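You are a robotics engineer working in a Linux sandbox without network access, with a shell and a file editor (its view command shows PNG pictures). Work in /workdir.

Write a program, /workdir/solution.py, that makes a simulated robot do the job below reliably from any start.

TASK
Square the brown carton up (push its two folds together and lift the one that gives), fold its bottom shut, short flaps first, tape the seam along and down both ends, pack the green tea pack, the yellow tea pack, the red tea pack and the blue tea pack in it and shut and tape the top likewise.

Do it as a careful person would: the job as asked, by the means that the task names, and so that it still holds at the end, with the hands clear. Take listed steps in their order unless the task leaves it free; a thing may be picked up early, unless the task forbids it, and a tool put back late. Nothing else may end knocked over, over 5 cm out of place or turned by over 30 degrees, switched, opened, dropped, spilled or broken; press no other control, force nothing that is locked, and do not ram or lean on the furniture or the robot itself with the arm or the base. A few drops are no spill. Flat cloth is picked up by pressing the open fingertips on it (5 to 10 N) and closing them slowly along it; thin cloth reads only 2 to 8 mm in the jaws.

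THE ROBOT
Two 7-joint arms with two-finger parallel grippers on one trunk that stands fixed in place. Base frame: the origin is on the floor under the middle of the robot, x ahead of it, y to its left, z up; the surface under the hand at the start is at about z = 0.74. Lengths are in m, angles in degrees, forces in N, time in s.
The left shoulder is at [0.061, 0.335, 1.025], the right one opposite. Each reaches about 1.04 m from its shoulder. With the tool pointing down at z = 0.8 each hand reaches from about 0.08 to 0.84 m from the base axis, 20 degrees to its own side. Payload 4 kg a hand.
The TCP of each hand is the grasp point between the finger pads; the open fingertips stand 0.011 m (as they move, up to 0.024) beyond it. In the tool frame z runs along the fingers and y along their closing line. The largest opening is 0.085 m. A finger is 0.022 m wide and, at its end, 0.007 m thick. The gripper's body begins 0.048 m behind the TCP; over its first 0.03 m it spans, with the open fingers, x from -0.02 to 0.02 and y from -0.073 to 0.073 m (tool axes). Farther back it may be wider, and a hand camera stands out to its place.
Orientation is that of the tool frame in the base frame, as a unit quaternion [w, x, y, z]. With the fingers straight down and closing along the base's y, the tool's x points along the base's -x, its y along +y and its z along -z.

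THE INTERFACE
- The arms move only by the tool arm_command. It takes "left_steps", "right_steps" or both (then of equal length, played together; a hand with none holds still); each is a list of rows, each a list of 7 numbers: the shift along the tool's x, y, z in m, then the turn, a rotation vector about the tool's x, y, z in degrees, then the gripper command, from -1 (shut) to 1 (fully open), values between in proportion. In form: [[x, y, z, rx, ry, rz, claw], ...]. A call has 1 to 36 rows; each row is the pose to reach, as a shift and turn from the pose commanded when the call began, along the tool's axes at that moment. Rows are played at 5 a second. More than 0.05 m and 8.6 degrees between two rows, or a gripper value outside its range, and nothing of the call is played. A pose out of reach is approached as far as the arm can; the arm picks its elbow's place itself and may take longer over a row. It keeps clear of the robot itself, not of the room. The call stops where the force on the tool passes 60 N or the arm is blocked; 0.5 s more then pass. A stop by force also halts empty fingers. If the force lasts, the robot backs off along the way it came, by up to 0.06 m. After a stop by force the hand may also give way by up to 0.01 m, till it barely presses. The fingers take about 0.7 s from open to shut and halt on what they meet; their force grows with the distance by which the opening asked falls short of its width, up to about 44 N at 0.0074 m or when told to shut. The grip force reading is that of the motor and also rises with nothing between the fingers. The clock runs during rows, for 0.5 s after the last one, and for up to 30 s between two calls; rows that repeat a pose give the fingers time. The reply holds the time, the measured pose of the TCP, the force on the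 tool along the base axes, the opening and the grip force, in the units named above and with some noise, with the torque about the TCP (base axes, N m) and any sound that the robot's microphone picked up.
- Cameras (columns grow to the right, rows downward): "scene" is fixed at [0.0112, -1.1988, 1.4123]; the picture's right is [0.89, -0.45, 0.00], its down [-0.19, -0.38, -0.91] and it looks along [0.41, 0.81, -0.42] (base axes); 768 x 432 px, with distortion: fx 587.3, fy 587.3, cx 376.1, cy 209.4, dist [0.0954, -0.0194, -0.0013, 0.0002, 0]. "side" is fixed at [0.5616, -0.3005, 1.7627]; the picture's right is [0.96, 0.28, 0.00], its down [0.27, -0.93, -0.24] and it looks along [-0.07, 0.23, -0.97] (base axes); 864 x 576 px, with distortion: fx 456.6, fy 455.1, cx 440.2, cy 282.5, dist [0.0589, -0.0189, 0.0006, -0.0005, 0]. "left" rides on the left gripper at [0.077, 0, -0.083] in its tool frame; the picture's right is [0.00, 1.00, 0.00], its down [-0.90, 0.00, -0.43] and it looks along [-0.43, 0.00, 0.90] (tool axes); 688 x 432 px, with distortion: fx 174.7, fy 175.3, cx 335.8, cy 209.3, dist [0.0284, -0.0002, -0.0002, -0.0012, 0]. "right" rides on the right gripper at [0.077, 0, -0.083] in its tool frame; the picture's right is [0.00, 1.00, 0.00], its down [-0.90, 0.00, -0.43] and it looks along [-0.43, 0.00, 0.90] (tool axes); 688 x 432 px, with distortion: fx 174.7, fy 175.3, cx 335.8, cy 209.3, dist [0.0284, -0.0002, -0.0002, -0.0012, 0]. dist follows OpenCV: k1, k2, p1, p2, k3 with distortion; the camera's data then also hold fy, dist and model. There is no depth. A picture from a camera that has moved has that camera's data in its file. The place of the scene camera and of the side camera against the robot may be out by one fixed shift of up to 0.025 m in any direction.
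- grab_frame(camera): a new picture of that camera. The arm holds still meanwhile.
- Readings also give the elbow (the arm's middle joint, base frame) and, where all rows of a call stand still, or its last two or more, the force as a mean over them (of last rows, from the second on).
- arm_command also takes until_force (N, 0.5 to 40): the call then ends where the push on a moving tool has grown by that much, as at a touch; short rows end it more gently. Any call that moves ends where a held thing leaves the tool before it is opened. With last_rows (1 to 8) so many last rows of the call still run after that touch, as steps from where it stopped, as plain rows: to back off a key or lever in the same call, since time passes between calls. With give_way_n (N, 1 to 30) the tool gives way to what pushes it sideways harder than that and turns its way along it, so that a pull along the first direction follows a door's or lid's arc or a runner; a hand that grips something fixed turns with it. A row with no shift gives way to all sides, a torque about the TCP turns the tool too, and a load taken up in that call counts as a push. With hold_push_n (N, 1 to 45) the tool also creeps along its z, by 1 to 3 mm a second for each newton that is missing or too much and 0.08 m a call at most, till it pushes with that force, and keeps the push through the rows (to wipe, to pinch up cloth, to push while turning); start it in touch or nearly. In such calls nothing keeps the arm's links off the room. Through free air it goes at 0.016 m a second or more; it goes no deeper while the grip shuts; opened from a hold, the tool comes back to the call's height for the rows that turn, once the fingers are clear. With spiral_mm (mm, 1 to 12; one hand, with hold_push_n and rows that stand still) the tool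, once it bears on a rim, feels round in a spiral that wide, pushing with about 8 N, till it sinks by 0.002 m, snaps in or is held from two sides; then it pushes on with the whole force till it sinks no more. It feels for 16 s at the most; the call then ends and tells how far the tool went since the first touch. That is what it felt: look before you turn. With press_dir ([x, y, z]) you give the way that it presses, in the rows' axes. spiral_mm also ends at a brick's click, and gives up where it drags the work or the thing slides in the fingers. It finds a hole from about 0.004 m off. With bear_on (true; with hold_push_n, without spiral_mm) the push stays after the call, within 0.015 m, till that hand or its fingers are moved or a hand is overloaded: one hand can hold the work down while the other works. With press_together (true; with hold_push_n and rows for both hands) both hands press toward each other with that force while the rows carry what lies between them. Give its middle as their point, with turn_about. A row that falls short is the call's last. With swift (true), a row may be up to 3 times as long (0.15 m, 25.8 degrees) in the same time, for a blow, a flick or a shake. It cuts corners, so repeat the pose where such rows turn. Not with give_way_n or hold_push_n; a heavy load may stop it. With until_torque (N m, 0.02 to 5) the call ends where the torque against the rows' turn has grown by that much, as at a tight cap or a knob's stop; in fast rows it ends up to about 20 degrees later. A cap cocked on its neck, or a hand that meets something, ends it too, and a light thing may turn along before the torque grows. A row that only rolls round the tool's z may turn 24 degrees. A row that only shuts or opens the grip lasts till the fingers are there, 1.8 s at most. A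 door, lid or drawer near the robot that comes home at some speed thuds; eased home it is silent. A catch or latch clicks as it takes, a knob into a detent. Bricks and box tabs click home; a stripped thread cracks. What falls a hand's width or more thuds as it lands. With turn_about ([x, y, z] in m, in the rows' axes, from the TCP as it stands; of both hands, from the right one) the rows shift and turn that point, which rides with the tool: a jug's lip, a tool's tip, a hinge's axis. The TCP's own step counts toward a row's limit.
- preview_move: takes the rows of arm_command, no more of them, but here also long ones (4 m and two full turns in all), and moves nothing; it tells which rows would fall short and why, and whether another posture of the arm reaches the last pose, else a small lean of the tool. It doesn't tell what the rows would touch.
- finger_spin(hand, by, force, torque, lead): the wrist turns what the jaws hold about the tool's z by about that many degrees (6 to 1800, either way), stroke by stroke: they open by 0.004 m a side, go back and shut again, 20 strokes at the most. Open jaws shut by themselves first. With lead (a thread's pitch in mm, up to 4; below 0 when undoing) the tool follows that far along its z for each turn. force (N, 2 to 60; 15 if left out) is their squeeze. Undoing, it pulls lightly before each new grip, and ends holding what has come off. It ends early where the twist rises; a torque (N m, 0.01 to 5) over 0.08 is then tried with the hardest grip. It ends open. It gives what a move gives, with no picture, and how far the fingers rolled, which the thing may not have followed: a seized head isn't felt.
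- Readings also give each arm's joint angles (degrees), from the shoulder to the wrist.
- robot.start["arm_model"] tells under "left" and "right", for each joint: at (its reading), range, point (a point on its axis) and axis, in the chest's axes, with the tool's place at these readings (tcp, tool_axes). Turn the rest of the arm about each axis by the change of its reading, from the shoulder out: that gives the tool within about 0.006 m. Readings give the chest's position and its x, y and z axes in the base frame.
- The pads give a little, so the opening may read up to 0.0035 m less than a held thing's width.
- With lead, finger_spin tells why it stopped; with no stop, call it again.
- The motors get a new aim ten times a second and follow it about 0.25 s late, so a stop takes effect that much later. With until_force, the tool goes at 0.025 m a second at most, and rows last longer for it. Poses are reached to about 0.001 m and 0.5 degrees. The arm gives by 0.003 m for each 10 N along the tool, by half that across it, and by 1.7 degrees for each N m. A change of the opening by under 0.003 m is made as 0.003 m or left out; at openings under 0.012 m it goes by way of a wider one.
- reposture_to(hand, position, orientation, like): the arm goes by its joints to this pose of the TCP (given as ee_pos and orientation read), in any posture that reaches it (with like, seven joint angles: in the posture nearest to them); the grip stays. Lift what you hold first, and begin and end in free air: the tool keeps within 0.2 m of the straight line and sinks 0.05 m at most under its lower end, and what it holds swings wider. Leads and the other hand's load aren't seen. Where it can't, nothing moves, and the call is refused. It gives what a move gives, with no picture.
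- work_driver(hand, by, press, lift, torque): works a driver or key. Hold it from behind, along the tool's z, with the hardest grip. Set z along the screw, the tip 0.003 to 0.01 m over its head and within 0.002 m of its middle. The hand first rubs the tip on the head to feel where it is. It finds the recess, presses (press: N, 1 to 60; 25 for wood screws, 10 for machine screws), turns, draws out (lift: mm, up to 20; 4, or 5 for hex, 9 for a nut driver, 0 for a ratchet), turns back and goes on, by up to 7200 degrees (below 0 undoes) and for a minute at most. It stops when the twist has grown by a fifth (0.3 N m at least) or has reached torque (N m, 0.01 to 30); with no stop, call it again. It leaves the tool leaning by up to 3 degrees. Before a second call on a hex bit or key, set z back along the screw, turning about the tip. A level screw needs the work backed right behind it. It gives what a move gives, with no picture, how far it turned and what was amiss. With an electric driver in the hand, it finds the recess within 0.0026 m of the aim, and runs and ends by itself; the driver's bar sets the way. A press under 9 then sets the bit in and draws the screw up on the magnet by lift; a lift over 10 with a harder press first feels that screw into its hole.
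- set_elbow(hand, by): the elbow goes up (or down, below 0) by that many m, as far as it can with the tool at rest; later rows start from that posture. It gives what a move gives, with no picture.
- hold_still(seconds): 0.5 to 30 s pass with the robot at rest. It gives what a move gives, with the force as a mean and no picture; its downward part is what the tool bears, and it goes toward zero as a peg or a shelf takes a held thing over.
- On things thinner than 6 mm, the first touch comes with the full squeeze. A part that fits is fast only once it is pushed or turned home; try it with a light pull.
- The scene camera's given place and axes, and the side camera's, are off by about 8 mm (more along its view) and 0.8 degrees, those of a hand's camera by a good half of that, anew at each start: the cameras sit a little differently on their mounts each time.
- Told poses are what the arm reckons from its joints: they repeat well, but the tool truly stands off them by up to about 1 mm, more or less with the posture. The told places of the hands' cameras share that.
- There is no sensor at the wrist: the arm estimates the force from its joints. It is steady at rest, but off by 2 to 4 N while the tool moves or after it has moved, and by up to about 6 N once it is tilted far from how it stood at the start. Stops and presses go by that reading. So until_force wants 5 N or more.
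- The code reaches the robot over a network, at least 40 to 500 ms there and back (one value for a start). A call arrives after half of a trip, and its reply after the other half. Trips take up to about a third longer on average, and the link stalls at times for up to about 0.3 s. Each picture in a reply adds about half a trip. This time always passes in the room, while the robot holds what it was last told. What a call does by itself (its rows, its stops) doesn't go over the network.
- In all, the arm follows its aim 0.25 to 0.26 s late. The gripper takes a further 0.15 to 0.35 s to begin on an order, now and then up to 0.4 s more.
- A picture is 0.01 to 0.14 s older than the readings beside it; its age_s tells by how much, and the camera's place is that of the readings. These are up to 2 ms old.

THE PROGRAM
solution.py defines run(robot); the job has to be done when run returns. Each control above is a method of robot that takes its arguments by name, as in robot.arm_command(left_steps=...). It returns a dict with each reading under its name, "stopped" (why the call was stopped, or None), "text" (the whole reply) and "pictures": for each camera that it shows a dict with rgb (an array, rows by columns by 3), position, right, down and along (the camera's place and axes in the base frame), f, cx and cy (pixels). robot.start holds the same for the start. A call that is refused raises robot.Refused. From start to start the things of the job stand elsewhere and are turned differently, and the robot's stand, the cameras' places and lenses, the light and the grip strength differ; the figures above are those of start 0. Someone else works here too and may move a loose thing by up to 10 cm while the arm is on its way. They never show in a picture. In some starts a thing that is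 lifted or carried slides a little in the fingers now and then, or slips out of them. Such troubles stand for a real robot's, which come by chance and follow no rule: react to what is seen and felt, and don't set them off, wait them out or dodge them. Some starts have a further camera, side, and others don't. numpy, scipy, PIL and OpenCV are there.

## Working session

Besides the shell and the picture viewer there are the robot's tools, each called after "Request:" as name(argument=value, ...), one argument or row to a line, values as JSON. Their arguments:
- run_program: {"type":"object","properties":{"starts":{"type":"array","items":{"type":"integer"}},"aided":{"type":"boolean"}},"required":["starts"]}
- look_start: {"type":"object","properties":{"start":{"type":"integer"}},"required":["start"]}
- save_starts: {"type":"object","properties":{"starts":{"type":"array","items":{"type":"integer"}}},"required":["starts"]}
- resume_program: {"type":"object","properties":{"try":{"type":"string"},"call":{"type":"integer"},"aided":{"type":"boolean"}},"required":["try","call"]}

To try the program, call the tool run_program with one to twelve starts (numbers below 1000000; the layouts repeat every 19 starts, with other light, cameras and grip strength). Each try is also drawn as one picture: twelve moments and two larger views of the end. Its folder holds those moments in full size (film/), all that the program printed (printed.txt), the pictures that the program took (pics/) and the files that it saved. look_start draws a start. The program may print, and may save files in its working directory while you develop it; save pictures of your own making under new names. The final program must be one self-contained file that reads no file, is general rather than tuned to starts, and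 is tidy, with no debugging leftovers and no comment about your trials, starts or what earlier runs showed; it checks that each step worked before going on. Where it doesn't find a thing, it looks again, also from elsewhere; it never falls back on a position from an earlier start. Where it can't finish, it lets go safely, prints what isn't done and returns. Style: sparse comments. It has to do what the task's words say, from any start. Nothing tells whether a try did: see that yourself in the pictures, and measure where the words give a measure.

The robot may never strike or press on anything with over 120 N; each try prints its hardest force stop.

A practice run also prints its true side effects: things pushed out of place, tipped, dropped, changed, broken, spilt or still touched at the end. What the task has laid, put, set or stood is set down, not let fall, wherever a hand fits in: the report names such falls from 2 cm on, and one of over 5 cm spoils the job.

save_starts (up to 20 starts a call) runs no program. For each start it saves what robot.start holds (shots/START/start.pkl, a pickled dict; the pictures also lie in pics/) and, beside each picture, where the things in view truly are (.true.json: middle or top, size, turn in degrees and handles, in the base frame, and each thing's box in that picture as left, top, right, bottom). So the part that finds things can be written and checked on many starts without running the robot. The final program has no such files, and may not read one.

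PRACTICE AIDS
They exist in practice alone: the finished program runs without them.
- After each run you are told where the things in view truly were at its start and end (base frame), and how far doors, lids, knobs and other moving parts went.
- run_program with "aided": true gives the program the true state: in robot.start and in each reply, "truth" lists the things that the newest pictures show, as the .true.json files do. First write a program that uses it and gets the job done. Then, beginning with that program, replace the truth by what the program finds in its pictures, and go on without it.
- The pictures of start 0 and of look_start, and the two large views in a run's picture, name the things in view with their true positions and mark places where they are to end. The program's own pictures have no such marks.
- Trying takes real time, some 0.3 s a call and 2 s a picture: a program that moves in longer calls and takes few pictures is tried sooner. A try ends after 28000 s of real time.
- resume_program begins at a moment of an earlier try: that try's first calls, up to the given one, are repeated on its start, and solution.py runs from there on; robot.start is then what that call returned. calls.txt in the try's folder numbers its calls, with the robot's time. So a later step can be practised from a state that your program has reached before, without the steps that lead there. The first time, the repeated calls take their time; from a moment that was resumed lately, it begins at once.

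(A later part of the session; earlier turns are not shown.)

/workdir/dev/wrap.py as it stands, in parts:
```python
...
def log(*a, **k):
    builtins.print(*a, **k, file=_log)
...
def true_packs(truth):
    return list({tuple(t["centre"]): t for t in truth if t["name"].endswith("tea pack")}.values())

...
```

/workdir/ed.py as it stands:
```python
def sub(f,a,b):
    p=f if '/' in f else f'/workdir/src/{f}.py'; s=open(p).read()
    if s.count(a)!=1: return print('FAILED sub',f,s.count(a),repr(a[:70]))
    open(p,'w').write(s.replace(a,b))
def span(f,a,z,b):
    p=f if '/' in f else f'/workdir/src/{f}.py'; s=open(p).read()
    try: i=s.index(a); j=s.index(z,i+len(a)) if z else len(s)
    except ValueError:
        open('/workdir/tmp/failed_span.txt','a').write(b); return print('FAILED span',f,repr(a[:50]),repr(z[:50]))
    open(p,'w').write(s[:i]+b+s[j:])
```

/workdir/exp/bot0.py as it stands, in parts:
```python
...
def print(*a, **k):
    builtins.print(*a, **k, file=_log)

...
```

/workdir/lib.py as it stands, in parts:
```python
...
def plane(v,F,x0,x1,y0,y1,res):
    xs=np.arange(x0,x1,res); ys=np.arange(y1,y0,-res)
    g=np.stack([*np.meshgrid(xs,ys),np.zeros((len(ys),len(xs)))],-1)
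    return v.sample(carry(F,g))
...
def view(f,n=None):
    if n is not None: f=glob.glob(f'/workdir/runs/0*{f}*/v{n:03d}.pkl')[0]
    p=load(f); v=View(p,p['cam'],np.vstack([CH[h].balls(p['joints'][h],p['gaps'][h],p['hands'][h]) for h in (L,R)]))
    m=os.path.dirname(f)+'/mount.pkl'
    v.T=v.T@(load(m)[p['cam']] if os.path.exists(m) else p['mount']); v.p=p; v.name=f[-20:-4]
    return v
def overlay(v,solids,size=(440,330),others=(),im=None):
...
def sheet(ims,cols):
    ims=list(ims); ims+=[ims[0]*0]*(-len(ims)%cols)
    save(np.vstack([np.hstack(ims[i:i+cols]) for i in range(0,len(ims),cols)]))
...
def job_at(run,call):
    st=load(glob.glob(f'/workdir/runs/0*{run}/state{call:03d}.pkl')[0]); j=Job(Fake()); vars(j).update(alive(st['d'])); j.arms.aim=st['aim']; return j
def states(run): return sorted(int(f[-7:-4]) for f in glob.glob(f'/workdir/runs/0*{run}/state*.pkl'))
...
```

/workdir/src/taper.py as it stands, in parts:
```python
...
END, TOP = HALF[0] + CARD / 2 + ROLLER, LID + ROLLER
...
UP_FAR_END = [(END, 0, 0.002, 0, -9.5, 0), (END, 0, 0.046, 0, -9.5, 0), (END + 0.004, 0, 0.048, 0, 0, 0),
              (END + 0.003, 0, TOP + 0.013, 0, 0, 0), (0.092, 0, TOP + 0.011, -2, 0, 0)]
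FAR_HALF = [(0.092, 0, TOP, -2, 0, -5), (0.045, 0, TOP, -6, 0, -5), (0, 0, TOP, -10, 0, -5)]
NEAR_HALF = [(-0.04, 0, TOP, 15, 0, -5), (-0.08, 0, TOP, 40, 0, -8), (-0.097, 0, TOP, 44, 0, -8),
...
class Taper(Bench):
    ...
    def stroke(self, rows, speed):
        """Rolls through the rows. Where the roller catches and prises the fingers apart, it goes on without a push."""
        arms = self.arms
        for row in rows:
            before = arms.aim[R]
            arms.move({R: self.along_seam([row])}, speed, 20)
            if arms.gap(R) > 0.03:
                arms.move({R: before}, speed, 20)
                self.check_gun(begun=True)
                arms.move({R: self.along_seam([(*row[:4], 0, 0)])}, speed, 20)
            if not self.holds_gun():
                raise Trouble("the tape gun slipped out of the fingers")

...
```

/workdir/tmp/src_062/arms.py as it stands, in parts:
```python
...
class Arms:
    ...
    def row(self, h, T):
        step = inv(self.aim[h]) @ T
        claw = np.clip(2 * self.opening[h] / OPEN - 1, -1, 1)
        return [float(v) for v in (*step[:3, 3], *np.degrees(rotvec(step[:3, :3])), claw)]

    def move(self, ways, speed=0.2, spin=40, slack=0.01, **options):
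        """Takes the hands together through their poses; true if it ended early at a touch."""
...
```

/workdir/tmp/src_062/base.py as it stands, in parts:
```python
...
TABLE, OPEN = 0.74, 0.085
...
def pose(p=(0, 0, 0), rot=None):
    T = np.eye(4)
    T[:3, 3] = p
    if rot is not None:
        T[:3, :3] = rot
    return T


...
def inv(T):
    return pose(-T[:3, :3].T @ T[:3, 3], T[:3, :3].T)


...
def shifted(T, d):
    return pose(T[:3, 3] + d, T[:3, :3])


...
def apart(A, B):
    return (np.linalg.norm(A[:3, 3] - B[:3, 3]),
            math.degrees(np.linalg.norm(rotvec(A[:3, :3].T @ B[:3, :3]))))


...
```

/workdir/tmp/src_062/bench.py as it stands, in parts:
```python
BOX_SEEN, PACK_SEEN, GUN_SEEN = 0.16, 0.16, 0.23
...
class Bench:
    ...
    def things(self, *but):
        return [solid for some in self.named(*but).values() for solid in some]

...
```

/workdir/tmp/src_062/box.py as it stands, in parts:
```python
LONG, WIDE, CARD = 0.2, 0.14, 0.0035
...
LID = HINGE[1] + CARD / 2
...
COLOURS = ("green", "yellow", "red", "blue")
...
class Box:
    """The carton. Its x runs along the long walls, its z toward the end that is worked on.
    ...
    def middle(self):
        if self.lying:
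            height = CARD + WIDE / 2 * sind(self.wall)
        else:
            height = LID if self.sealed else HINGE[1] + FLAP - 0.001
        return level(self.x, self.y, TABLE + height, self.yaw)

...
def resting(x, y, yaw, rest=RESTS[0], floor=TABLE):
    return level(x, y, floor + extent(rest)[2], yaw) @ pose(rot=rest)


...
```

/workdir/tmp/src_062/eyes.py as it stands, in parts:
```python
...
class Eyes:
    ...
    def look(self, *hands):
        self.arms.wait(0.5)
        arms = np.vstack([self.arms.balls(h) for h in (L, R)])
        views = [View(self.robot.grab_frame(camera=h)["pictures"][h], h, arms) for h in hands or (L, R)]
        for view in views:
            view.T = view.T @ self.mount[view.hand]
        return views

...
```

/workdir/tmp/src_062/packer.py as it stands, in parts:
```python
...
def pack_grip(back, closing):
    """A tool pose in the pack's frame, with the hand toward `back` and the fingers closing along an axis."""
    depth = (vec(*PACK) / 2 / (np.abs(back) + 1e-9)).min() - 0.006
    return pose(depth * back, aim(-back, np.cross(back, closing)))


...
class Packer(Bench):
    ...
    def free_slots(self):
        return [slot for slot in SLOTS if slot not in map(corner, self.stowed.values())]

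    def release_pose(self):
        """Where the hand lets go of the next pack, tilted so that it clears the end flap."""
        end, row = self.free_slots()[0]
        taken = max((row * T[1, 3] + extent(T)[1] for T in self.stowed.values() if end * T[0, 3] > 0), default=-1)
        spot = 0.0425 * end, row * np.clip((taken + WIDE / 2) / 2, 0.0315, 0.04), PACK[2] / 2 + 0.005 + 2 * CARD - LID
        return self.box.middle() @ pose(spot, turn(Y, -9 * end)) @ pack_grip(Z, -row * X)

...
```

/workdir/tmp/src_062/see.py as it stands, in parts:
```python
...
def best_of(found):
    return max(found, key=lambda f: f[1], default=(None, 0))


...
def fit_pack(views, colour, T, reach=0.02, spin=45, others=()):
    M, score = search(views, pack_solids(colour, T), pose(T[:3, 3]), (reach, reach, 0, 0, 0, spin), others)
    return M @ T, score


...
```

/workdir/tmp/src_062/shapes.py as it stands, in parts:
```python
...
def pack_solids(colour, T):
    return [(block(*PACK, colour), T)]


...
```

Request:
resume_program(
  try="062_start46",
  call=361,
  aided=true,
)

```text
start 46: the program ran to its end; ended at 715 s after 23 calls; force stops 0; side effects: none; picture: runs/064_start46/film.png
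truly, at the start (base frame, m): brown carton middle [0.47, -0.116, 0.742], turned -56.0 degrees; tea pack middle [0.364, 0.209, 0.78], turned -108.0 degrees; brown carton inside top [0.433, -0.141, 0.813], turned -56.0 degrees; tea pack middle [0.483, 0.196, 0.78], turned -98.0 degrees; tea pack middle [0.405, 0.079, 0.78], turned 103.0 degrees; tea pack middle [0.581, 0.118, 0.78], turned 6.0 degrees; brown carton back wall middle [0.549, -0.232, 0.751], turned to 178.0 degrees (shut 90.0, open 0.0); brown carton back bottom flap middle [0.477, -0.28, 0.751], turned to 0.0 degrees (shut 90.0, open 0.0); brown carton right wall middle [0.566, -0.257, 0.744], turned to 2.0 degrees (shut 90.0, open 0.0); brown carton right bottom flap middle [0.498, -0.303, 0.744], turned to -0.0 degrees (shut 90.0, open 0.0); brown carton back top flap middle [0.62, -0.183, 0.751], turned to 0.0 degrees (shut 90.0, open 0.0); brown carton left wall middle [0.453, -0.091, 0.748], turned to 2.0 degrees (shut 90.0, open 0.0); brown carton front bottom flap middle [0.399, -0.165, 0.742], turned to 0.0 degrees (shut 90.0, open 0.0); brown carton left bottom flap middle [0.385, -0.138, 0.748], turned to 0.0 degrees (shut 90.0, open 0.0); brown carton front top flap middle [0.541, -0.068, 0.742], turned to 0.0 degrees (shut 90.0, open 0.0); brown carton left top flap middle [0.521, -0.045, 0.748], turned to 0.0 degrees (shut 90.0, open 0.0)
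truly, at the end (base frame, m): brown carton middle [0.475, -0.265, 0.792], turned -155.0 degrees; brown carton inside top [0.445, -0.2, 0.748], turned -155.0 degrees; brown carton left top flap middle [0.505, -0.172, 0.839], turned to 90.0 degrees (shut 90.0, open 0.0); red tape gun middle [0.636, -0.479, 0.769], turned -1.0 degrees; brown carton left wall middle [0.537, -0.157, 0.792], turned to 89.9 degrees (shut 90.0, open 0.0); brown carton back top flap middle [0.43, -0.168, 0.843], turned to 90.3 degrees (shut 90.0, open 0.0); brown carton front top flap middle [0.46, -0.233, 0.843], turned to 90.3 degrees (shut 90.0, open 0.0); brown carton back wall middle [0.414, -0.135, 0.792], turned to 90.1 degrees (shut 90.0, open 0.0); brown carton right top flap middle [0.385, -0.228, 0.839], turned to 90.0 degrees (shut 90.0, open 0.0); brown carton front bottom flap middle [0.46, -0.233, 0.742], turned to 90.0 degrees (shut 90.0, open 0.0); brown carton right wall middle [0.353, -0.243, 0.792], turned to 89.9 degrees (shut 90.0, open 0.0); carton leaflet middle [0.809, -0.138, 0.873], turned -74.0 degrees; tea cloth middle [0.6, -0.89, 0.766], its own corners [[0.623, -0.817, 0.743], [0.647, -0.949, 0.743], [0.567, -0.835, 0.768], [0.549, -0.772, 0.743]], 22% lying open
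truly, parts that move: brown carton back wall turns from 90 (shut) to 0 (open) degrees: 178 at the start, 90.1 to 178 on the way, 90.1 at the end; brown carton back bottom flap turns from 90 (shut) to 0 (open) degrees: 0 at the start, 0 to 0 on the way, 0 at the end; brown carton right wall turns from 90 (shut) to 0 (open) degrees: 2 at the start, 2 to 89.9 on the way, 89.9 at the end; brown carton right bottom flap turns from 90 (shut) to 0 (open) degrees: -0 at the start, -0 to -0 on the way, -0 at the end; brown carton back top flap turns from 90 (shut) to 0 (open) degrees: 0 at the start, 0 to 90.3 on the way, 90.3 at the end; brown carton left wall turns from 90 (shut) to 0 (open) degrees: 2 at the start, 2 to 89.9 on the way, 89.9 at the end; brown carton front bottom flap turns from 90 (shut) to 0 (open) degrees: 0 at the start, 0 to 90 on the way, 90 at the end; brown carton left bottom flap turns from 90 (shut) to 0 (open) degrees: 0 at the start, 0 to 0 on the way, 0 at the end
```

```bash
cd /workdir && cat runs/064_start46/log.txt | cut -c1-150 | head -12; cat > /tmp/p.py <<'E'
from lib import *
fs=sorted(glob.glob('runs/064_start46/v*.pkl'))
v=view(fs[-1]); B=Box(**v.p['guess']).middle()
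a=plane(v,B@pose(LID*Z),-.12,.12,-.08,.08,0.0004)
sheet([cv2.resize(v.rgb,(688,432)),cv2.resize(a,(688,432))],2)
E
./py /tmp/p.py
```

```text
~ held gun True 0.46 [-1.4  2.2 -1. ] [-0.   0.9  0.8]
364 [685]  R:F3,2,-3 g22.1 | 0.445 -0.200 y-154.9 w90.1 f[90 90 90 90]
365 [686]  R:e0,1,7 F2,3,11 g22.1 | 0.445 -0.200 y-154.9 w90.1 f[90 90 90 90] >heard: rip
366 [687]  R:e0,1,7 F4,3,12 g22.1 | 0.445 -0.200 y-154.9 w90.1 f[90 90 90 90] >heard: rip
367 [688]  R:e0,1,7 F6,2,11 g22.1 | 0.445 -0.200 y-154.9 w90.1 f[90 90 90 90] >heard: rip
368 [690]  L:e-2,2,-57 F-2,3,0 g75.5 | 0.445 -0.200 y-154.9 w90.1 f[90 90 90 90] >stopped in row 4 (left hand): the held thing left the tool; the comm
369 [692]  L:F0,1,-2 g75.5 R:e0,1,6 F4,2,11 g22.4 | 0.445 -0.200 y-154.9 w90.1 f[90 90 90 90]
370 [693]  R:F2,4,-4 g22.4 | 0.445 -0.200 y-154.9 w90.1 f[90 90 90 90]
371 [695]  R:F2,2,-1 g22.1 | 0.445 -0.200 y-154.9 w90.1 f[90 90 90 90] >heard: snap
372 [696]  L:F0,1,-3 g75.5 | 0.445 -0.200 y-154.9 w90.1 f[90 90 90 90]
~ held gun True 0.48 [-0.8  2.3 -1.3] [-0.   1.6  1.3]
375 [702] lay_gun:9 R:F1,0,-4 g22.1 | 0.445 -0.200 y-154.9 w90.1 f[90 90 90 90]
```

View /workdir/tmp/a.png

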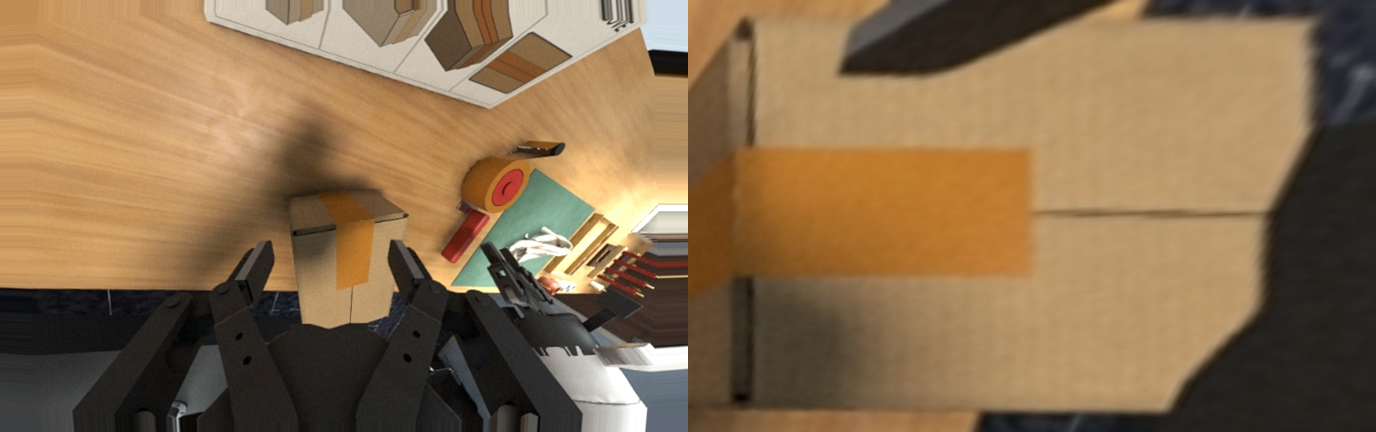

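```bash
cd /workdir && cat > /tmp/e.py <<'E'
from ed import *
sub('taper','(0.092, 0, TOP + 0.011, -2, 0, 0)','(0.085, 0, TOP + 0.011, -2, 0, 0)')
sub('taper','FAR_HALF = [(0.092, 0','FAR_HALF = [(0.085, 0')
sub('taper','arms.move({R: before}, speed, 20)','arms.move({R: shifted(before, 0.012 * bool(row[5]) * Z)}, speed, 20)')
E
PYTHONPATH=. python3 /tmp/e.py; cat src/packer.py; ./lg 62_start46 246 304 170
```

```text
SLOTS = ((-1, 1), (1, 1), (-1, -1), (1, -1))
CARRY = TABLE + 0.28


def pack_grip(back, closing):
    """A tool pose in the pack's frame, with the hand toward `back` and the fingers closing along an axis."""
    depth = (vec(*PACK) / 2 / (np.abs(back) + 1e-9)).min() - 0.006
    return pose(depth * back, aim(-back, np.cross(back, closing)))


def pack_grips(T):
    """Grips from above on a pack with that pose."""
    for closing in (X, -X, Y, -Y, Z, -Z):
        if abs(T[2, :3] @ closing) < 0.5:
            top = unit(T[2, :3] - closing * (T[2, :3] @ closing))
            for lean, askew in itertools.product(range(-45, 46, 15), (0, 12, -12)):
                yield pack_grip(turn(closing, lean) @ top, closing) @ pose(rot=turn(X, askew))


def squared(grip):
    """The grip once the pack has turned to lie flat on the pads."""
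    closing = np.round(grip[:3, 1])
    return pose(grip[:3, 3], aim(np.cross(grip[:3, 0], closing), grip[:3, 0]))


def rest_for(grip):
    """How a pack in that grip is best set down: upright if the hand can lean so far."""
    back = -grip[:3, 2] * (1, 1, 1.1)
    k = np.abs(back).argmax()
    return aim(np.sign(back[k]) * np.eye(3)[k], np.round(grip[:3, 1])).T


def width(grip):
    return PACK[np.abs(grip[:3, 1]).argmax()]


def corner(T):
    return tuple(np.sign(T[:2, 3]))


class Packer(Bench):
    """The steps with the tea packs. The poses of those that are stowed are kept in the carton's frame."""

    grip = sighting = None

    def inside(self, T):
        return self.box.sealed and (np.abs((inv(self.box.middle()) @ T)[:2, 3]) < HALF).all()

    def look_inside(self):
        self.park(L)
        views = []
        for end, row in ((-1, 1), (1, 1), (1, -1), (-1, -1)):
            over = self.box.middle() @ pose((0.06 * end, 0.035 * row + 0.05, 0), leaning(Y, 15))
            self.arms.begin({R: [raised(over, TABLE + 0.22)]}, {R: OPEN})
            views += self.eyes.look(R)
        return views

    def seek_pack(self, colour):
        """Looks from several sides for a pack that is gone, on the table and in the carton."""
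        def on_table(shift):
            views = self.look_around(shift=shift)
            self.match_box(views)
            self.follow_things(views)
            return views, sweep_pack(views, colour, RESTS, self.things())

        def in_carton():
            views = self.look_inside()
            self.match_box(views)
            return views, sweep_inside(views, colour, self.box, self.things())

        looks = [functools.partial(on_table, shift) for shift in (0, 0.08)]
        if self.box.sealed and not self.box.lying:
            looks.insert(0 if self.inside(self.arms.at(R)) else 1, in_carton)
        found = []
        for look in looks:
            views, first = look()
            T, score = first if first[1] < 0.05 else or_tilted(views, colour, first, self.things())
            if score > PACK_SEEN and self.inside(T) == (look == in_carton) and self.room.inland(*T[:2, 3]) > -0.01:
                found.append((T, score))
                if score > 1.5 * PACK_SEEN:
                    break
        if not found:
            raise Trouble(f"the {colour} tea pack is not to be seen")
        self.packs[colour] = best_of(found)[0]

    def find_pack(self, h, colour):
        views, others, before = self.eyes.look(h), self.things(colour), self.packs.pop(colour)
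        T, score = fit_pack(views, colour, before, 0.015, 15, others)
        if score < 1.3 * PACK_SEEN or off(before, T) > (0.03 if score > 2 * PACK_SEEN else 0.012):
            raise Trouble(f"the {colour} tea pack is not where it was")
        self.sighting = views[0], T
        return T

    @contextlib.contextmanager
    def carrying(self, h, colour, options, costs=None):
        """Takes the pack by the easiest of some pairs of grip and goal; at a trouble it is put back."""
        arms = self.arms
        ends = [(self.packs[colour] @ grip, goal @ squared(grip)) for grip, goal in options]
        ways = [[A, arms.above(h, A, CARRY), arms.above(h, B, CARRY), B] for A, B in ends]
        best = self.easiest(h, ways, costs)
        grip, goal = options[best]
        self.park(L if h == R else R)
        self.hover({h: ways[best]}, {h: min(OPEN, width(grip) + 0.015)})
        self.descend(h, ways[best][0] @ pose(-0.06 * Z), colour)
        F = self.find_pack(h, colour)
        self.descend(h, F @ grip @ pose(-0.03 * Z), colour)
        self.descend(h, F @ grip, colour, 0.1)
        arms.grip({h: width(grip) - 0.0035})
        if arms.squeeze(h) < 16:
            arms.grip({h: width(grip) - 0.007})
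        if not self.holds(h):
            raise Trouble(f"the fingers missed the {colour} tea pack")
        self.grip = squared(grip)
        try:
            yield goal
        except Trouble:
            if self.holds(h):
                arms.move({h: arms.above(h, arms.aim[h], CARRY)})
                arms.begin({h: [arms.above(h, F @ self.grip, CARRY), F @ self.grip]})
                self.set_down(h, colour, F)
                self.packs[colour] = F
            raise

    def holds(self, h):
        return self.arms.gap(h) > self.arms.opening[h] + 0.0012

    def check_hold(self, h, colour):
        if not self.holds(h):
            raise Trouble(f"the {colour} tea pack slipped out of the fingers")

    def measure_pack(self, h, colour):
        """Looks how far the pack has slid in the fingers since they took it."""
        views, tool = self.eyes.look(h), self.arms.at(h)
        self.check_hold(h, colour)
        T, _ = track_pack(colour, *self.sighting, views[0], tool @ inv(self.grip), tool)
        if off(self.grip, inv(T) @ tool) > 0.006:
            self.grip = inv(T) @ tool
        return views

    def set_down(self, h, colour, goal):
        arms, T = self.arms, goal @ self.grip
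        arms.move({h: [arms.above(h, T, arms.aim[h][2, 3]), shifted(T, 0.014 * Z)]}, 0.12)
        self.check_hold(h, colour)
        arms.move({h: shifted(T, -0.003 * Z)}, 0.015, until_force=6)
        arms.grip({h: arms.gap(h) + 0.013})
        arms.move({h: T @ pose(-0.045 * Z)}, 0.08)

    def free_spot(self, colour, least):
        """A place that both hands reach, with room around it and its y over `least`."""
        shoulder, others = self.room.shoulder, self.things(colour) + self.room.leaflet()

        def merit(p):
            room = min(clearance(np.array([(*p, TABLE + z, 0) for z in (0.005, 0.05)]), others), self.room.inland(*p) + 0.02)
            return 3 * min(room, 0.085) - max(0, math.dist(p, shoulder[:2]) - 0.64) - 0.02 * math.dist(p, (0.42, self.box.y))
        return max(itertools.product(np.arange(0.3, 0.66, 0.015), np.arange(least, 0.3, 0.015)), key=merit)

    def bring(self, h, colour, least=-0.18):
        """Sets the pack down in a free spot, upright if it can."""
        def cost(grip):
            T = F @ grip
            return (self.lack(T, colour, width(grip) + 0.015) + 5 * (1 + T[2, 2]) + 6 * abs(T[2, 1])
                    + 6 * (abs(rest_for(grip)[2, 2]) < 0.5) + 10 * (width(grip) > 0.075))

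        arms, F = self.arms, self.packs[colour]
        spot, grips = self.free_spot(colour, max(least, self.box.y + 0.15)), list(pack_grips(F))
        grip = grips[self.easiest(h, [[F @ grip] for grip in grips], [cost(grip) for grip in grips])]
        goals = [resting(*spot, yaw, rest_for(grip)) for yaw in (0, 180, 45, -135, -45, 135, 90, -90)]
        costs = [self.lack(G @ squared(grip), colour) + 3 * (not self.top_grips(G, colour)) for G in goals]
        height = TABLE + 0.2 if F[1, 3] > self.box.y + 0.15 else CARRY
        with self.carrying(h, colour, [(grip, G) for G in goals], costs) as goal:
            arms.move({h: arms.above(h, arms.aim[h], height)})
            arms.begin({h: [arms.above(h, goal @ self.grip, height), goal @ self.grip]})
            self.measure_pack(h, colour)
            self.set_down(h, colour, goal)
        self.packs[colour] = goal
        self.rise(h)

    def top_grips(self, T, colour):
        """The grips by which a pack that stands so can go into the carton."""
        grips = [pack_grip(np.sign(T[2, 2]) * Z, closing) for closing in (X, -X) if abs(T[2, 2]) > 0.98]
        return [grip for grip in grips if self.lack(T @ grip, colour) < 5]

    def free_slots(self):
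        return [slot for slot in SLOTS if slot not in map(corner, self.stowed.values())]

    def release_pose(self):
        """Where the hand lets go of the next pack, tilted so that it clears the end flap."""
        end, row = self.free_slots()[0]
        taken = max((row * T[1, 3] + extent(T)[1] for T in self.stowed.values() if end * T[0, 3] > 0), default=-1)
        spot = 0.0425 * end, row * np.clip((taken + WIDE / 2) / 2, 0.0315, 0.04), PACK[2] / 2 + 0.005 + 2 * CARD - LID
        return self.box.middle() @ pose(spot, turn(Y, -9 * end)) @ pack_grip(Z, -row * X)

    def drag(self, colour, goal):
        """Slides the pack with two fingertips on its top, while the left hand holds the carton by a flap."""
        def cost(T):
            return self.lack(T, colour, 0.03) + 1000 * max(0, 0.01 - clearance(hand_balls(T, 0.03), left_hand))

        arms, F = self.arms, self.packs.pop(colour)
        pinches = [self.box.middle() @ flap_frame(0, -28) @ pose(0.066 * Z, aim(-Z, side)) for side in (Y, -Y)]
        pinches = [[T @ pose(-0.05 * Z), T] for T in pinches]
        pinch = pinches[self.easiest(L, pinches)]
        left_hand = [(block(0.09, 0.1, 0.3), pinch[1] @ pose(-0.18 * Z))]
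        top = F[:3, 3] + extent(F)[2] * Z
        touches = [tool_at(top + aside * way, leaning(way, lean), (-0.011 * bool(lean), 0, tip(0.03)))
                   for way in (turn(Z, yaw) @ X for yaw in range(0, 360, 15))
                   for lean in (0, 10, 20) for aside in (0, 0.012, -0.012)]
        ways = [[T, goal @ inv(F) @ T] for T in touches]
        way = ways[self.easiest(R, ways, [cost(A) + 0.4 * cost(B) for A, B in ways])]
        self.hover({L: pinch, R: way}, {L: OPEN, R: 0.03})
        arms.move({L: pinch}, 0.1)
        arms.grip({L: 0})
        self.descend(R, shifted(way[0], 0.008 * Z), colour)
        arms.move({R: [shifted(T, -0.003 * Z) for T in way] + [shifted(way[1], 0.01 * Z)]}, 0.03, 20)
        arms.grip({L: OPEN})
        arms.move({L: pinch[0]}, 0.1)
        self.rise()

    def settle(self, colour):
        """Counts a pack in the carton as stowed, or else moves it so that the others and the flaps have room."""
        T = inv(self.box.middle()) @ self.packs[colour]
        low = T[2, 3] + extent(T)[2] < HINGE[0] - CARD / 2
        flat = np.abs(T[2, :3]).max() > 0.98
        aside = corner(T) in self.free_slots() and (np.abs(T[:2, 3]) - extent(T)[:2] > (0, -0.011)).all()
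        if low and (aside or len(self.stowed) == len(COLOURS) - 1):
            self.stowed[colour] = T
            del self.packs[colour]
        elif low and flat:
            slot = max(self.free_slots(), key=lambda s: s @ T[:2, 3])
            rot = turn(Z, -wrap(bearing(T[:, np.abs(T[2, :3]).argmin()]), 90)) @ T[:3, :3]
            spot = slot * np.minimum(HALF - CARD - extent(rot)[:2], (0.052, 0.036))
            self.drag(colour, self.box.middle() @ pose((*spot, T[2, 3]), rot))
        else:
            self.bring(R, colour)

    def stow(self):
        arms = self.arms
        colour = next(c for c in COLOURS if c not in self.stowed)
        if colour not in self.packs:
            return self.seek_pack(colour)
        F = self.packs[colour]
        if self.inside(F):
            return self.settle(colour)
        if math.dist(F[:2, 3], self.room.shoulder[:2]) > 0.68:
            return self.bring(L, colour)
        if not self.top_grips(F, colour):
            return self.bring(R, colour)
        with self.carrying(R, colour, [(grip, self.release_pose() @ inv(grip)) for grip in self.top_grips(F, colour)]):
            before, grip = self.box.middle(), self.grip
            arms.move({R: arms.above(R, arms.aim[R], CARRY)})
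            arms.begin({R: [raised(self.release_pose(), CARRY), self.release_pose()]})
            views = self.measure_pack(R, colour)
            if off(grip, self.grip) > 0.025:
                raise Trouble(f"the {colour} tea pack slid in the fingers")
            if not self.match_box(views, held=pack_solids(None, arms.at(R) @ inv(self.grip))):
                raise Trouble("the carton was not where it had been left")
            if off(before, self.box.middle()) < 0.008:
                self.box = placed(self.box, blend(before, self.box.middle(), 0.5) @ inv(self.box.middle()))
            goal = self.release_pose() @ inv(grip)
            self.set_down(R, colour, goal)
        self.rise(R)
        goal = resting(*goal[:2, 3], self.box.yaw, floor=TABLE + 2 * CARD)
        T, score = fit_pack(self.eyes.look(R), colour, goal, 0.025, 25, self.things())
        if score < 1.3 * PACK_SEEN or apart(T, goal)[0] > 0.013:
            raise Trouble(f"the {colour} tea pack is not in its place in the carton")
        self.packs[colour] = T
        self.settle(colour)
247 park:2 R:F2,1,0 g81.9 | 0.434 -0.201 y-98.1 w90.1 f[-1 -1 1 0]
248 park:2 reposture_to R:F2,1,1 g81.9 [ -29   52 -115   91 -131 -100   94]->[ -70   35 -100   91 -145  -94  150] 
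249 park:2 R:F1,1,0 g81.9 
250 carrying:9 L:F0,1,-2 g84.8 | 0.434 -0.201 y-98.0 w90.1 f[-1 -1 1 0]
251 descend:3 L:F0,2,0 g84.8 
~ pack blue 0.51 err 3.0mm 0.0
254 descend:3 L:F-1,3,1 g84.8 
255 descend:3 L:F-2,1,0 g84.8 | 0.434 -0.201 y-98.1 w90.1 f[-1 -1 1 0]
256 carrying:14 L:F-1,2,4 g69.1 s9 
257 carrying:16 L:F0,2,2 g68.5 s26 
258 bring:14 L:F-1,1,0 g68.8 | 0.434 -0.201 y-98.0 w90.1 f[-1 -1 1 0]
259 bring:15 L:F1,2,-2 g68.8 | 0.434 -0.201 y-98.1 w90.1 f[-1 -1 1 0]
~ held pack blue 0.59 [0. 0. 0.] [0. 0. 0.]
262 set_down:2 L:F-3,1,-1 g68.8 | 0.434 -0.201 y-98.0 w90.1 f[-1 -1 1 0]
263 set_down:4 L:e1,0,4 F-2,2,0 g68.8 >stop6l touch
264 set_down:5 L:F-1,2,0 g81.9 s0 
265 set_down:6 L:F-1,3,-1 g81.9 
266 bring:19 L:F1,1,0 g81.9 | 0.434 -0.201 y-98.1 w90.1 f[-1 -1 1 0]
== 15 stow call 266 cpu 68
267 park:2 L:F0,2,-1 g81.9 
268 carrying:9 R:F1,0,1 g81.9 
269 carrying:9 reposture_to R:F0,1,0 g81.9 [ -70   35 -100   91 -144  -94  150]->[ 18  29 -43  67  19  90  32] 
270 carrying:9 R:F2,1,2 g84.8 | 0.434 -0.201 y-98.0 w90.1 f[-1 -1 1 0]
271 descend:3 R:F2,1,1 g84.8 
~ pack blue 0.42 err 1.2mm 0.0
274 descend:3 R:F0,0,0 g84.8 | 0.434 -0.201 y-98.1 w90.1 f[-1 0 1 0]
275 descend:3 R:F0,0,2 g84.8 
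276 carrying:14 R:F0,0,3 g69.1 s10 
277 carrying:16 R:F1,0,4 g68.8 s18 
278 stow:14 R:F2,0,0 g68.8 
279 stow:15 R:F1,1,0 g68.8 
~ held pack blue 0.46 [0. 0. 0.] [0. 0. 0.]
~ box 0.24 0.432 -0.202 y-97.9 w90.0 f[0 0 0 0]  err 0.7 -1.5 y0.2 w-0.1
282 set_down:2 R:F1,1,0 g68.8 | 0.434 -0.201 y-98.0 w90.1 f[-1 -1 1 0]
283 set_down:4 R:e0,0,11 F1,2,1 g68.8 | 0.434 -0.201 y-98.0 w90.1 f[0 -1 1 0] >stop4r touch
284 set_down:5 R:F1,2,1 g81.9 s0 | 0.433 -0.202 y-97.8 w90.1 f[0 -2 1 0]
285 set_down:6 R:F0,2,0 g81.9 | 0.433 -0.202 y-97.8 w90.1 f[-1 -1 1 0]
286 stow:25 R:F0,1,-1 g81.9 
!! stow the blue tea pack is not in its place in the carton
289 let_go:4 L:F-2,1,0 g85.1 s0 R:F0,0,-1 g85.1 s0 
290 let_go:5 L:F-2,1,0 g85.1 R:F0,0,-1 g85.1 
291 let_go:7 L:F-2,1,0 g85.1 R:F0,0,-1 g85.1 
== 16 stow call 291 cpu 71
292 park:2 L:F-2,1,0 g85.1 
293 look_inside:5 R:F1,1,2 g85.1 | 0.433 -0.202 y-97.9 w90.1 f[-1 -1 1 0]
296 look_inside:5 R:F2,2,1 g85.1 | 0.433 -0.202 y-97.8 w90.1 f[-1 -1 1 0]
299 look_inside:5 R:F1,0,1 g85.1 
302 look_inside:5 R:F2,0,1 g85.1 | 0.433 -0.202 y-97.9 w90.1 f[-1 -1 1 0]
~ box 0.20 0.434 -0.202 y-98.0 w90.0 f[0 0 0 0]  err 0.2 0.2 y-0.1 w-0.1
~ inside blue 0.28
~ tilted blue 0.28
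~ FOUND blue [ 0.394 -0.246  0.787] [0. 0. 1.] in err 1.5mm 0.0
== 17 stow call 304 cpu 77
~ stowed 0.32 [ 49. -33.  -5.] [35. 26. 40.] e 1.5mm 0.0
== 18 fold call 304 cpu 77
```

```bash
cd /workdir && grep -n "SEEN *=" src/*.py; grep -h "stowed" runs/06[0-2]_*/log.txt runs/059*/log.txt | awk '{print $3}' | sort | uniq -c | tr '\n' ' '; grep -n -B6 "not in its place" runs/062_start49/log.txt | cut -c1-150; cat > /tmp/p.py <<'E'
from lib import *
ims=[]
for run,st,n in (('62_start46',266,288),):
    j=job_at(run,st); v=view(run,n); j.box=Box(**v.p['guess']); j.packs.pop('blue')
    goal=j.release_pose()@inv(pack_grip(Z,X)); goal=resting(*goal[:2,3],j.box.yaw,floor=TABLE+2*CARD)
    T,s=fit_pack([v],'blue',goal,0.025,25,j.things())
    print(s,apart(T,goal),T[:3,3],goal[:3,3])
    ims+= [overlay(v,pack_solids('blue',T),(688,432),j.things()),v.rgb]
sheet(ims,2)
E
./py /tmp/p.py
```

```text
src/bench.py:3:BOX_SEEN, PACK_SEEN, GUN_SEEN = 0.16, 0.16, 0.23
      1 0.26       3 0.28       1 0.29       5 0.30       2 0.31       5 0.32       1 0.33       1 0.34       3 0.35       4 0.36       2 0.37       1 0.39       2 0.41       1 0.42       1 0.44 235-~ box 0.27 0.428 -0.232 y-97.7 w90.0 f[0 0 0 0]  err 0.3 -0.6 y0.2 w-0.1
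236-265 [591] set_down:2 R:F2,0,-1 g68.0 | 0.429 -0.232 y-98.0 w90.1 f[-1 -1 1 0]
237-266 [593] set_down:4 R:e0,0,11 F1,-2,2 g68.0 | 0.429 -0.232 y-98.0 w90.1 f[0 -1 1 0] >stopped in row 4 (right hand): the force on the tool changed
238-267 [595] set_down:5 R:F2,0,3 g81.3 s0 | 0.429 -0.232 y-98.0 w90.1 f[0 -4 1 0]
239-268 [597] set_down:6 R:F0,-2,0 g81.6 | 0.429 -0.232 y-97.9 w90.1 f[-1 -1 1 0]
240-269 [598] stow:25 R:F2,-1,-2 g81.6 | 0.429 -0.232 y-97.9 w90.1 f[-1 -1 1 0]
241:!! stow the blue tea pack is not in its place in the carton
0.3174269707883153 (np.float64(0.023127789800126464), 0.5834282007065118) [ 0.3721 -0.2426  0.787 ] [ 0.395  -0.2394  0.787 ]
```

View /workdir/tmp/a.png

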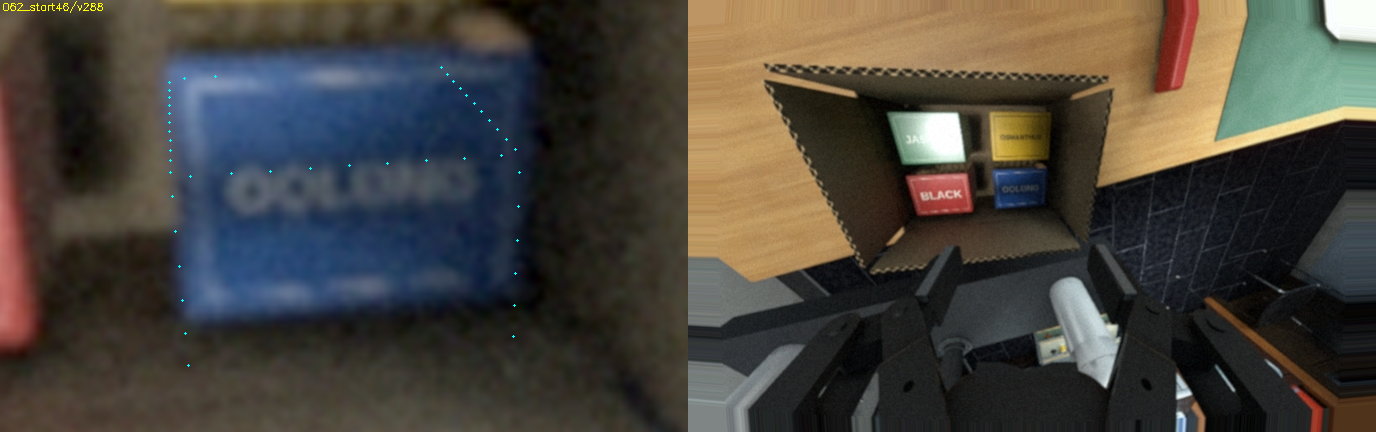

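```bash
cd /workdir && cat > /tmp/e.py <<'E'
from ed import *
sub('packer','''        T, score = fit_pack(self.eyes.look(R), colour, goal, 0.025, 25, self.things())
''','''        off_the_wall = shifted(goal, -0.014 * self.free_slots()[0][1] * self.box.middle()[:3, 1])
        T, score = fit_pack(self.eyes.look(R), colour, off_the_wall, 0.025, 25, self.things())
''')
E
PYTHONPATH=. python3 /tmp/e.py; cat > /tmp/p.py <<'E'
from lib import *
import re
for d in sorted(glob.glob('runs/06[0-2]_start*')):
    run=d[6:]; txt=open(d+'/log.txt').read(); out=[]
    for m in re.finditer(r'^(\d+) \[\d+\] stow:25',txt,re.M):
        n=int(m.group(1))+2; st=max(s for s in states(run) if s<n)
        try: j=job_at(run,st); v=view(run,n)
        except Exception as e: continue
        c=next(c for c in COLOURS if c not in j.stowed)
        j.box=Box(**v.p['guess']); j.packs.pop(c)
        goal=j.release_pose()@inv(pack_grip(Z,X)); goal=resting(*goal[:2,3],j.box.yaw,floor=TABLE+2*CARD)
        g=shifted(goal, -0.014 * j.free_slots()[0][1] * j.box.middle()[:3, 1])
        T,s=fit_pack([v],c,g,0.025,25,j.things())
        e=min([math.dist(t['centre'],T[:3,3]) for t in true_packs(v.p['truth'])]+[1])
        out.append('%s %.2f d%.0f e%.0f'%(c[0],s,1000*apart(T,goal)[0],1000*e))
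    print(run,*out,sep=' | ')
E
./py /tmp/p.py
```

```text
61_start48 | g 0.37 d6 e1
61_start49 | g 0.32 d8 e0
61_start55 | g 0.39 d7 e1
61_start60 | g 0.34 d9 e2
61_start62
61_start73 | g 0.41 d10 e1
62_start46 | g 0.31 d8 e1 | y 0.29 d11 e2 | r 0.27 d4 e2 | b 0.22 d7 e3
62_start48 | g 0.36 d6 e1 | y 0.31 d6 e2 | r 0.28 d6 e1 | b 0.34 d7 e0
62_start49 | g 0.35 d8 e0 | y 0.36 d7 e2 | r 0.20 d16 e14 | b 0.26 d8 e1
62_start55 | g 0.36 d7 e1 | y 0.32 d10 e0 | r 0.29 d5 e1 | b 0.29 d9 e5
62_start60 | g 0.32 d8 e1 | y 0.33 d4 e1 | r 0.32 d7 e0 | b 0.30 d6 e0
62_start62 | g 0.36 d7 e1 | y 0.35 d9 e1 | r 0.42 d5 e1 | b 0.31 d8 e2
62_start73 | g 0.41 d9 e1 | y 0.37 d6 e1 | r 0.34 d5 e1 | b 0.28 d6 e1
```

```bash
cd /workdir && cat > /tmp/e.py <<'E'
from ed import *
sub('packer','''        T, score = fit_pack(self.eyes.look(R), colour, off_the_wall, 0.025, 25, self.things())
        if score < 1.3 * PACK_SEEN or apart(T, goal)[0] > 0.013:''','''        views, guesses = self.eyes.look(R), ((goal, 0.011, 10), (off_the_wall, 0.025, 25))
        T, score = best_of(fit_pack(views, colour, *guess, self.things()) for guess in guesses)
        if score < 1.3 * PACK_SEEN or apart(T, goal)[0] > 0.015:''')
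sub('/tmp/p.py',"T,s=fit_pack([v],c,g,0.025,25,j.things())","T,s=best_of(fit_pack([v],c,*x,j.things()) for x in ((goal,.011,10),(g,.025,25)))")
E
PYTHONPATH=. python3 /tmp/e.py; ./py /tmp/p.py; cat src/job.py src/bench.py
```

```text
61_start48 | g 0.37 d6 e2
61_start49 | g 0.32 d8 e0
61_start55 | g 0.39 d7 e1
61_start60 | g 0.34 d9 e2
61_start62
61_start73 | g 0.41 d10 e1
62_start46 | g 0.31 d8 e1 | y 0.29 d11 e2 | r 0.28 d5 e2 | b 0.22 d7 e3
62_start48 | g 0.36 d6 e1 | y 0.31 d6 e1 | r 0.28 d6 e1 | b 0.35 d7 e0
62_start49 | g 0.35 d8 e0 | y 0.36 d7 e2 | r 0.26 d7 e1 | b 0.28 d8 e1
62_start55 | g 0.36 d7 e1 | y 0.32 d10 e0 | r 0.30 d5 e1 | b 0.30 d11 e13
62_start60 | g 0.32 d8 e1 | y 0.33 d4 e1 | r 0.32 d7 e0 | b 0.30 d6 e0
62_start62 | g 0.36 d7 e0 | y 0.35 d9 e1 | r 0.42 d5 e1 | b 0.31 d8 e2
62_start73 | g 0.41 d9 e1 | y 0.37 d6 e1 | r 0.34 d5 e1 | b 0.30 d6 e1


class Job(Folder, Taper, Packer):
    def survey(self):
        views = self.look_around(OUTLOOKS, -0.04 * self.tries)
        self.eyes.calibrate(views)
        self.box, score = sweep_box(views, self.earlier, 0.28, 45)
        missing = ["the carton"] * bool(score < BOX_SEEN)
        for colour in COLOURS:
            self.packs[colour], score = sweep_pack(views, colour, RESTS[:1])
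            missing += [f"the {colour} tea pack"] * bool(score < PACK_SEEN)
        gun, score = sweep_gun(views, GUN_RESTS[:1])
        missing += ["the tape gun"] * bool(score < GUN_SEEN)
        if missing:
            raise Trouble("not to be seen: " + ", ".join(missing))
        self.gun, self.earlier = gun, self.box
        self.room = Room(views, self.packs.values(), gun, self.arms.chain[R].points[1])

    def in_the_way(self):
        rooms = self.room_to_open(**self.flat_place()) if self.box.wall < 6 else {}
        return [c for c in COLOURS
                if c not in self.packs or self.packs[c][1, 3] < self.room.packs + 0.025 or rooms.get(c, 1) < 0.003]

    def clear_way(self):
        colour = self.in_the_way()[0]
        if colour not in self.packs:
            return self.seek_pack(colour)
        beside = self.flat_place()["y"] + 0.275 if self.box.wall < 6 else -1
        self.bring(L, colour, max(self.room.packs + 0.06, beside))

    def next_step(self):
        box, room = self.box, self.room
        if room is None:
            return self.survey
        if (box.lying or not box.sealed) and self.in_the_way():
            return self.clear_way
        if self.gun is None:
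            return self.seek_gun
        if self.gun_astray():
            return self.right_gun
        if box.lying:
            if box.wall < 20 and not self.laid_out():
                return self.lay_out
            return self.open_up if box.wall < 6 else self.square_up if box.wall < 80 else self.roll
        if box.taped and box.sealed:
            return None
        if min(box.flaps[2:]) > 20 and not box.taped:
            return self.tape if box.near(room.tape_place(), 0.02, 4) else self.turn_lengthwise
        if not box.near(room.work_place(), 0.12, 25):
            return self.turn_crosswise
        if box.taped:
            return self.roll
        return self.stow if self.packing() else self.fold

    def let_go(self):
        """Opens what is shut and draws both hands back and up."""
        arms = self.arms
        with contextlib.suppress(Trouble):
            arms.grip({h: min(OPEN, max(arms.opening[h], arms.gap(h) + 0.02)) for h in (L, R)})
            arms.move({h: T @ pose(-0.05 * Z * (T[2, 3] < self.high() - 0.01)) for h, T in arms.aim.items()}, 0.08)
        with contextlib.suppress(Trouble):
            self.rise()

    def undone(self):
        box = self.box
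        folded = min(box.flaps[2:]) > 20
        done = {"squaring the carton": box.wall > 80, "folding its bottom": box.sealed or folded,
                "taping its bottom": box.sealed or box.taped}
        done |= {f"packing the {colour} tea pack": colour in self.stowed for colour in COLOURS}
        done |= {"folding its top": box.sealed and folded, "taping its top": box.sealed and box.taped}
        return [name for name in done if not done[name]]

    def attempt(self, step):
        try:
            step()
        except (Trouble, self.arms.robot.Refused) as trouble:
            print(f"{step.__name__}: {trouble}")
            self.let_go()

    def work(self):
        counts = collections.Counter()
        while step := self.next_step():
            stage = step, len(self.undone())
            self.tries = counts[stage]
            if self.tries >= (14 if step in (self.stow, self.clear_way) else 5):
                break
            counts[stage] += 1
            self.attempt(step)


@np.errstate(divide="ignore", invalid="ignore")
def run(robot):
    job = Job(robot)
    job.work()
    job.let_go()
    print("Not done: " + ", ".join(job.undone()) if job.undone() else "The carton is packed and taped.")


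BOX_SEEN, PACK_SEEN, GUN_SEEN = 0.16, 0.16, 0.23
OUTLOOKS = ((0.47, 0.18, 0.35, 0, 0, 0), (0.45, 0.22, 0.3, 80, 0.1, 0.6), (0.48, 0.3, 0.35, 170, 0.45, 0),
            (0.44, 0.22, 0.3, 225, 0, 0), (0.48, 0.14, 0.3, 160, 0.4, 0.2))


class Bench:
    """What is known of the things on the table, and the looks and moves that all steps share."""

    def __init__(self, robot):
        self.arms = Arms(robot)
        self.eyes = Eyes(robot, self.arms)
        self.box = self.earlier = Box(0.48, -0.2, -90)
        self.gun = self.room = None
        self.packs, self.stowed = {}, {}

    def named(self, *but):
        packs = self.packs | {colour: self.box.middle() @ T for colour, T in self.stowed.items()}
        solids = {colour: pack_solids(colour, T) for colour, T in packs.items()}
        solids["gun"] = [] if self.gun is None else gun_solids(self.gun)
        solids["carton"] = [] if "carton" in but else box_solids(self.box)
        return {name: some for name, some in solids.items() if name not in but}

    def things(self, *but):
        return [solid for some in self.named(*but).values() for solid in some]

    def packing(self):
        return self.box.sealed and len(self.stowed) < len(COLOURS)

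    def look_around(self, outlooks=OUTLOOKS[:3], shift=0.0):
        views = []
        for x, y, z, spin, ahead, inward in outlooks:
            self.arms.begin({h: [pose((x, shift - 0.15 - s * y, max(TABLE + z, self.high() + 0.03)),
                                      aim((ahead, s * inward, -1), turn(Z, -s * spin) @ -X))] for h, s in SIDES},
                            {L: OPEN, R: OPEN})
            views += self.eyes.look()
        return views

    def expect(self, **changes):
        """Notes what a step should have made of the carton; the next look tells whether it did."""
        self.earlier, self.box = self.box, self.box.but(**changes)

    def match_box(self, views, reach=0.125, spin=15, held=()):
        others = [*self.things("carton"), *held]
        box, score = sweep_box(views, self.box, reach, spin, others)
        variants = [self.earlier]
        if box.lying and not box.sealed:
            variants += [self.box.sheared(wall) for wall in (2, 12, 24, 38, 54, 70, 86)]
        elif not box.lying and not box.taped and not self.packing():
            variants += [self.box.but(flaps=flaps) for flaps in (UNFOLDED, (45, 45, 0, 0), FOLDED, SHUT)]
        box, _ = best_of([(box, 1.1 * score)] + [fit_box(views, b, 0.04, spin, others) for b in variants if b != self.box])
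        box, score = fit_box(views, box, 0.005, 2, others) if self.packing() else fit_shape(views, box, others)
        if score > BOX_SEEN:
            self.box = self.earlier = box
        return score > BOX_SEEN

    def follow_things(self, views):
        """Notes where a pack or the gun has gone, if the views show its place empty."""
        def shown(solids, name):
            match = Match(views, solids, self.things(name))
            return match.score(slack=1)[0] if match.count > 30 else math.nan

        for colour, T in self.packs.items():
            if shown(pack_solids(colour, T), colour) < 0.1:
                found, score = sweep_pack(views, colour, RESTS, self.things(colour))
                if score and shown(pack_solids(colour, found), colour) > 0.33:
                    self.packs[colour] = found
        if self.gun is not None and shown(gun_solids(self.gun), "gun") < 0.15:
            found, _ = fit_gun(views, self.gun, 0.11, 25, self.things("gun"))
            if shown(gun_solids(found), "gun") > 0.36:
                self.gun = found

    def find_box(self):
        views = self.eyes.look()
        if self.match_box(views):
            return self.follow_things(views)
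        for shift in (0, -0.08):
            if self.match_box(self.look_around(shift=shift), 0.28, 60):
                raise Trouble("the carton was not where it had been left")
        raise Trouble("the carton is not to be seen")

    def high(self):
        """A height at which the hands pass over the carton."""
        return max(TABLE + 0.2, self.box.middle()[2, 3] + (0.14 if self.box.lying else 0.18))

    def framed(self, h, way):
        """The way with a pose over its start and one over its end."""
        return [self.arms.above(h, way[0], self.high()), *way, self.arms.above(h, way[-1], self.high())]

    def hover(self, ways, gaps=None):
        self.arms.begin({h: self.framed(h, w) for h, w in ways.items()}, gaps)

    def rise(self, *hands):
        self.arms.move({h: self.arms.above(h, self.arms.aim[h], self.high()) for h in hands or (L, R)}, slack=0.05)

    def approach(self, plan, gaps):
        """Hovers over the ways that `plan` gives for the carton, till a look finds it still there."""
        step = self.next_step()
        for _ in range(4):
            before = self.box
            self.hover(plan(), gaps)
            self.find_box()
            if self.next_step() != step:
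                raise Trouble("things are not as the last step should have left them")
            if off(before.middle(), self.box.middle()) < 0.035:
                return plan()
        raise Trouble("the carton does not stay in one place")

    def lack(self, T, name, gap=OPEN):
        """By how many mm the hand lacks room at that pose by the thing named, and just before it."""
        balls = np.vstack([hand_balls(at, gap) for at in (T, T @ pose(-0.04 * Z), shifted(T, 0.06 * Z))])
        return 1000 * max(0, 0.003 - clearance(balls, self.things(name) + self.room.leaflet()))

    def descend(self, h, T, name, speed=0.2):
        """Goes down to that pose, by touch if there is little room."""
        if self.lack(T, name, self.arms.gap(h)) < 6:
            self.arms.move({h: T}, speed)
        elif self.arms.move({h: T}, until_force=10):
            raise Trouble("the hand has no room")

    def easiest(self, h, ways, costs=None):
        """The number of the first way that the arm follows with ease and at no cost, else of the best."""
        best, number = -math.inf, 0
        for cost, i in sorted(zip(costs or [0] * len(ways), itertools.count()))[:90]:
            if 12 - cost > best:
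                merit = min(12, self.arms.posture(h, self.framed(h, ways[i]))[0])
                merit += 3 * min(0, merit - 3) - cost
                if merit > best:
                    best, number = merit, i
        return number

    def park(self, h):
        y = self.room.packs + 0.5 if h == L else self.box.y - 0.2
        self.arms.begin({h: [pose((0.4, y, TABLE + 0.33), aim(-Z, X))]})
```

```bash
cd /workdir && ./mk && df -h /workdir | tail -1 && du -sh runs
```

```text
/dev/vda        252G  6.0G   76G   8% /
4.5G	runs
```

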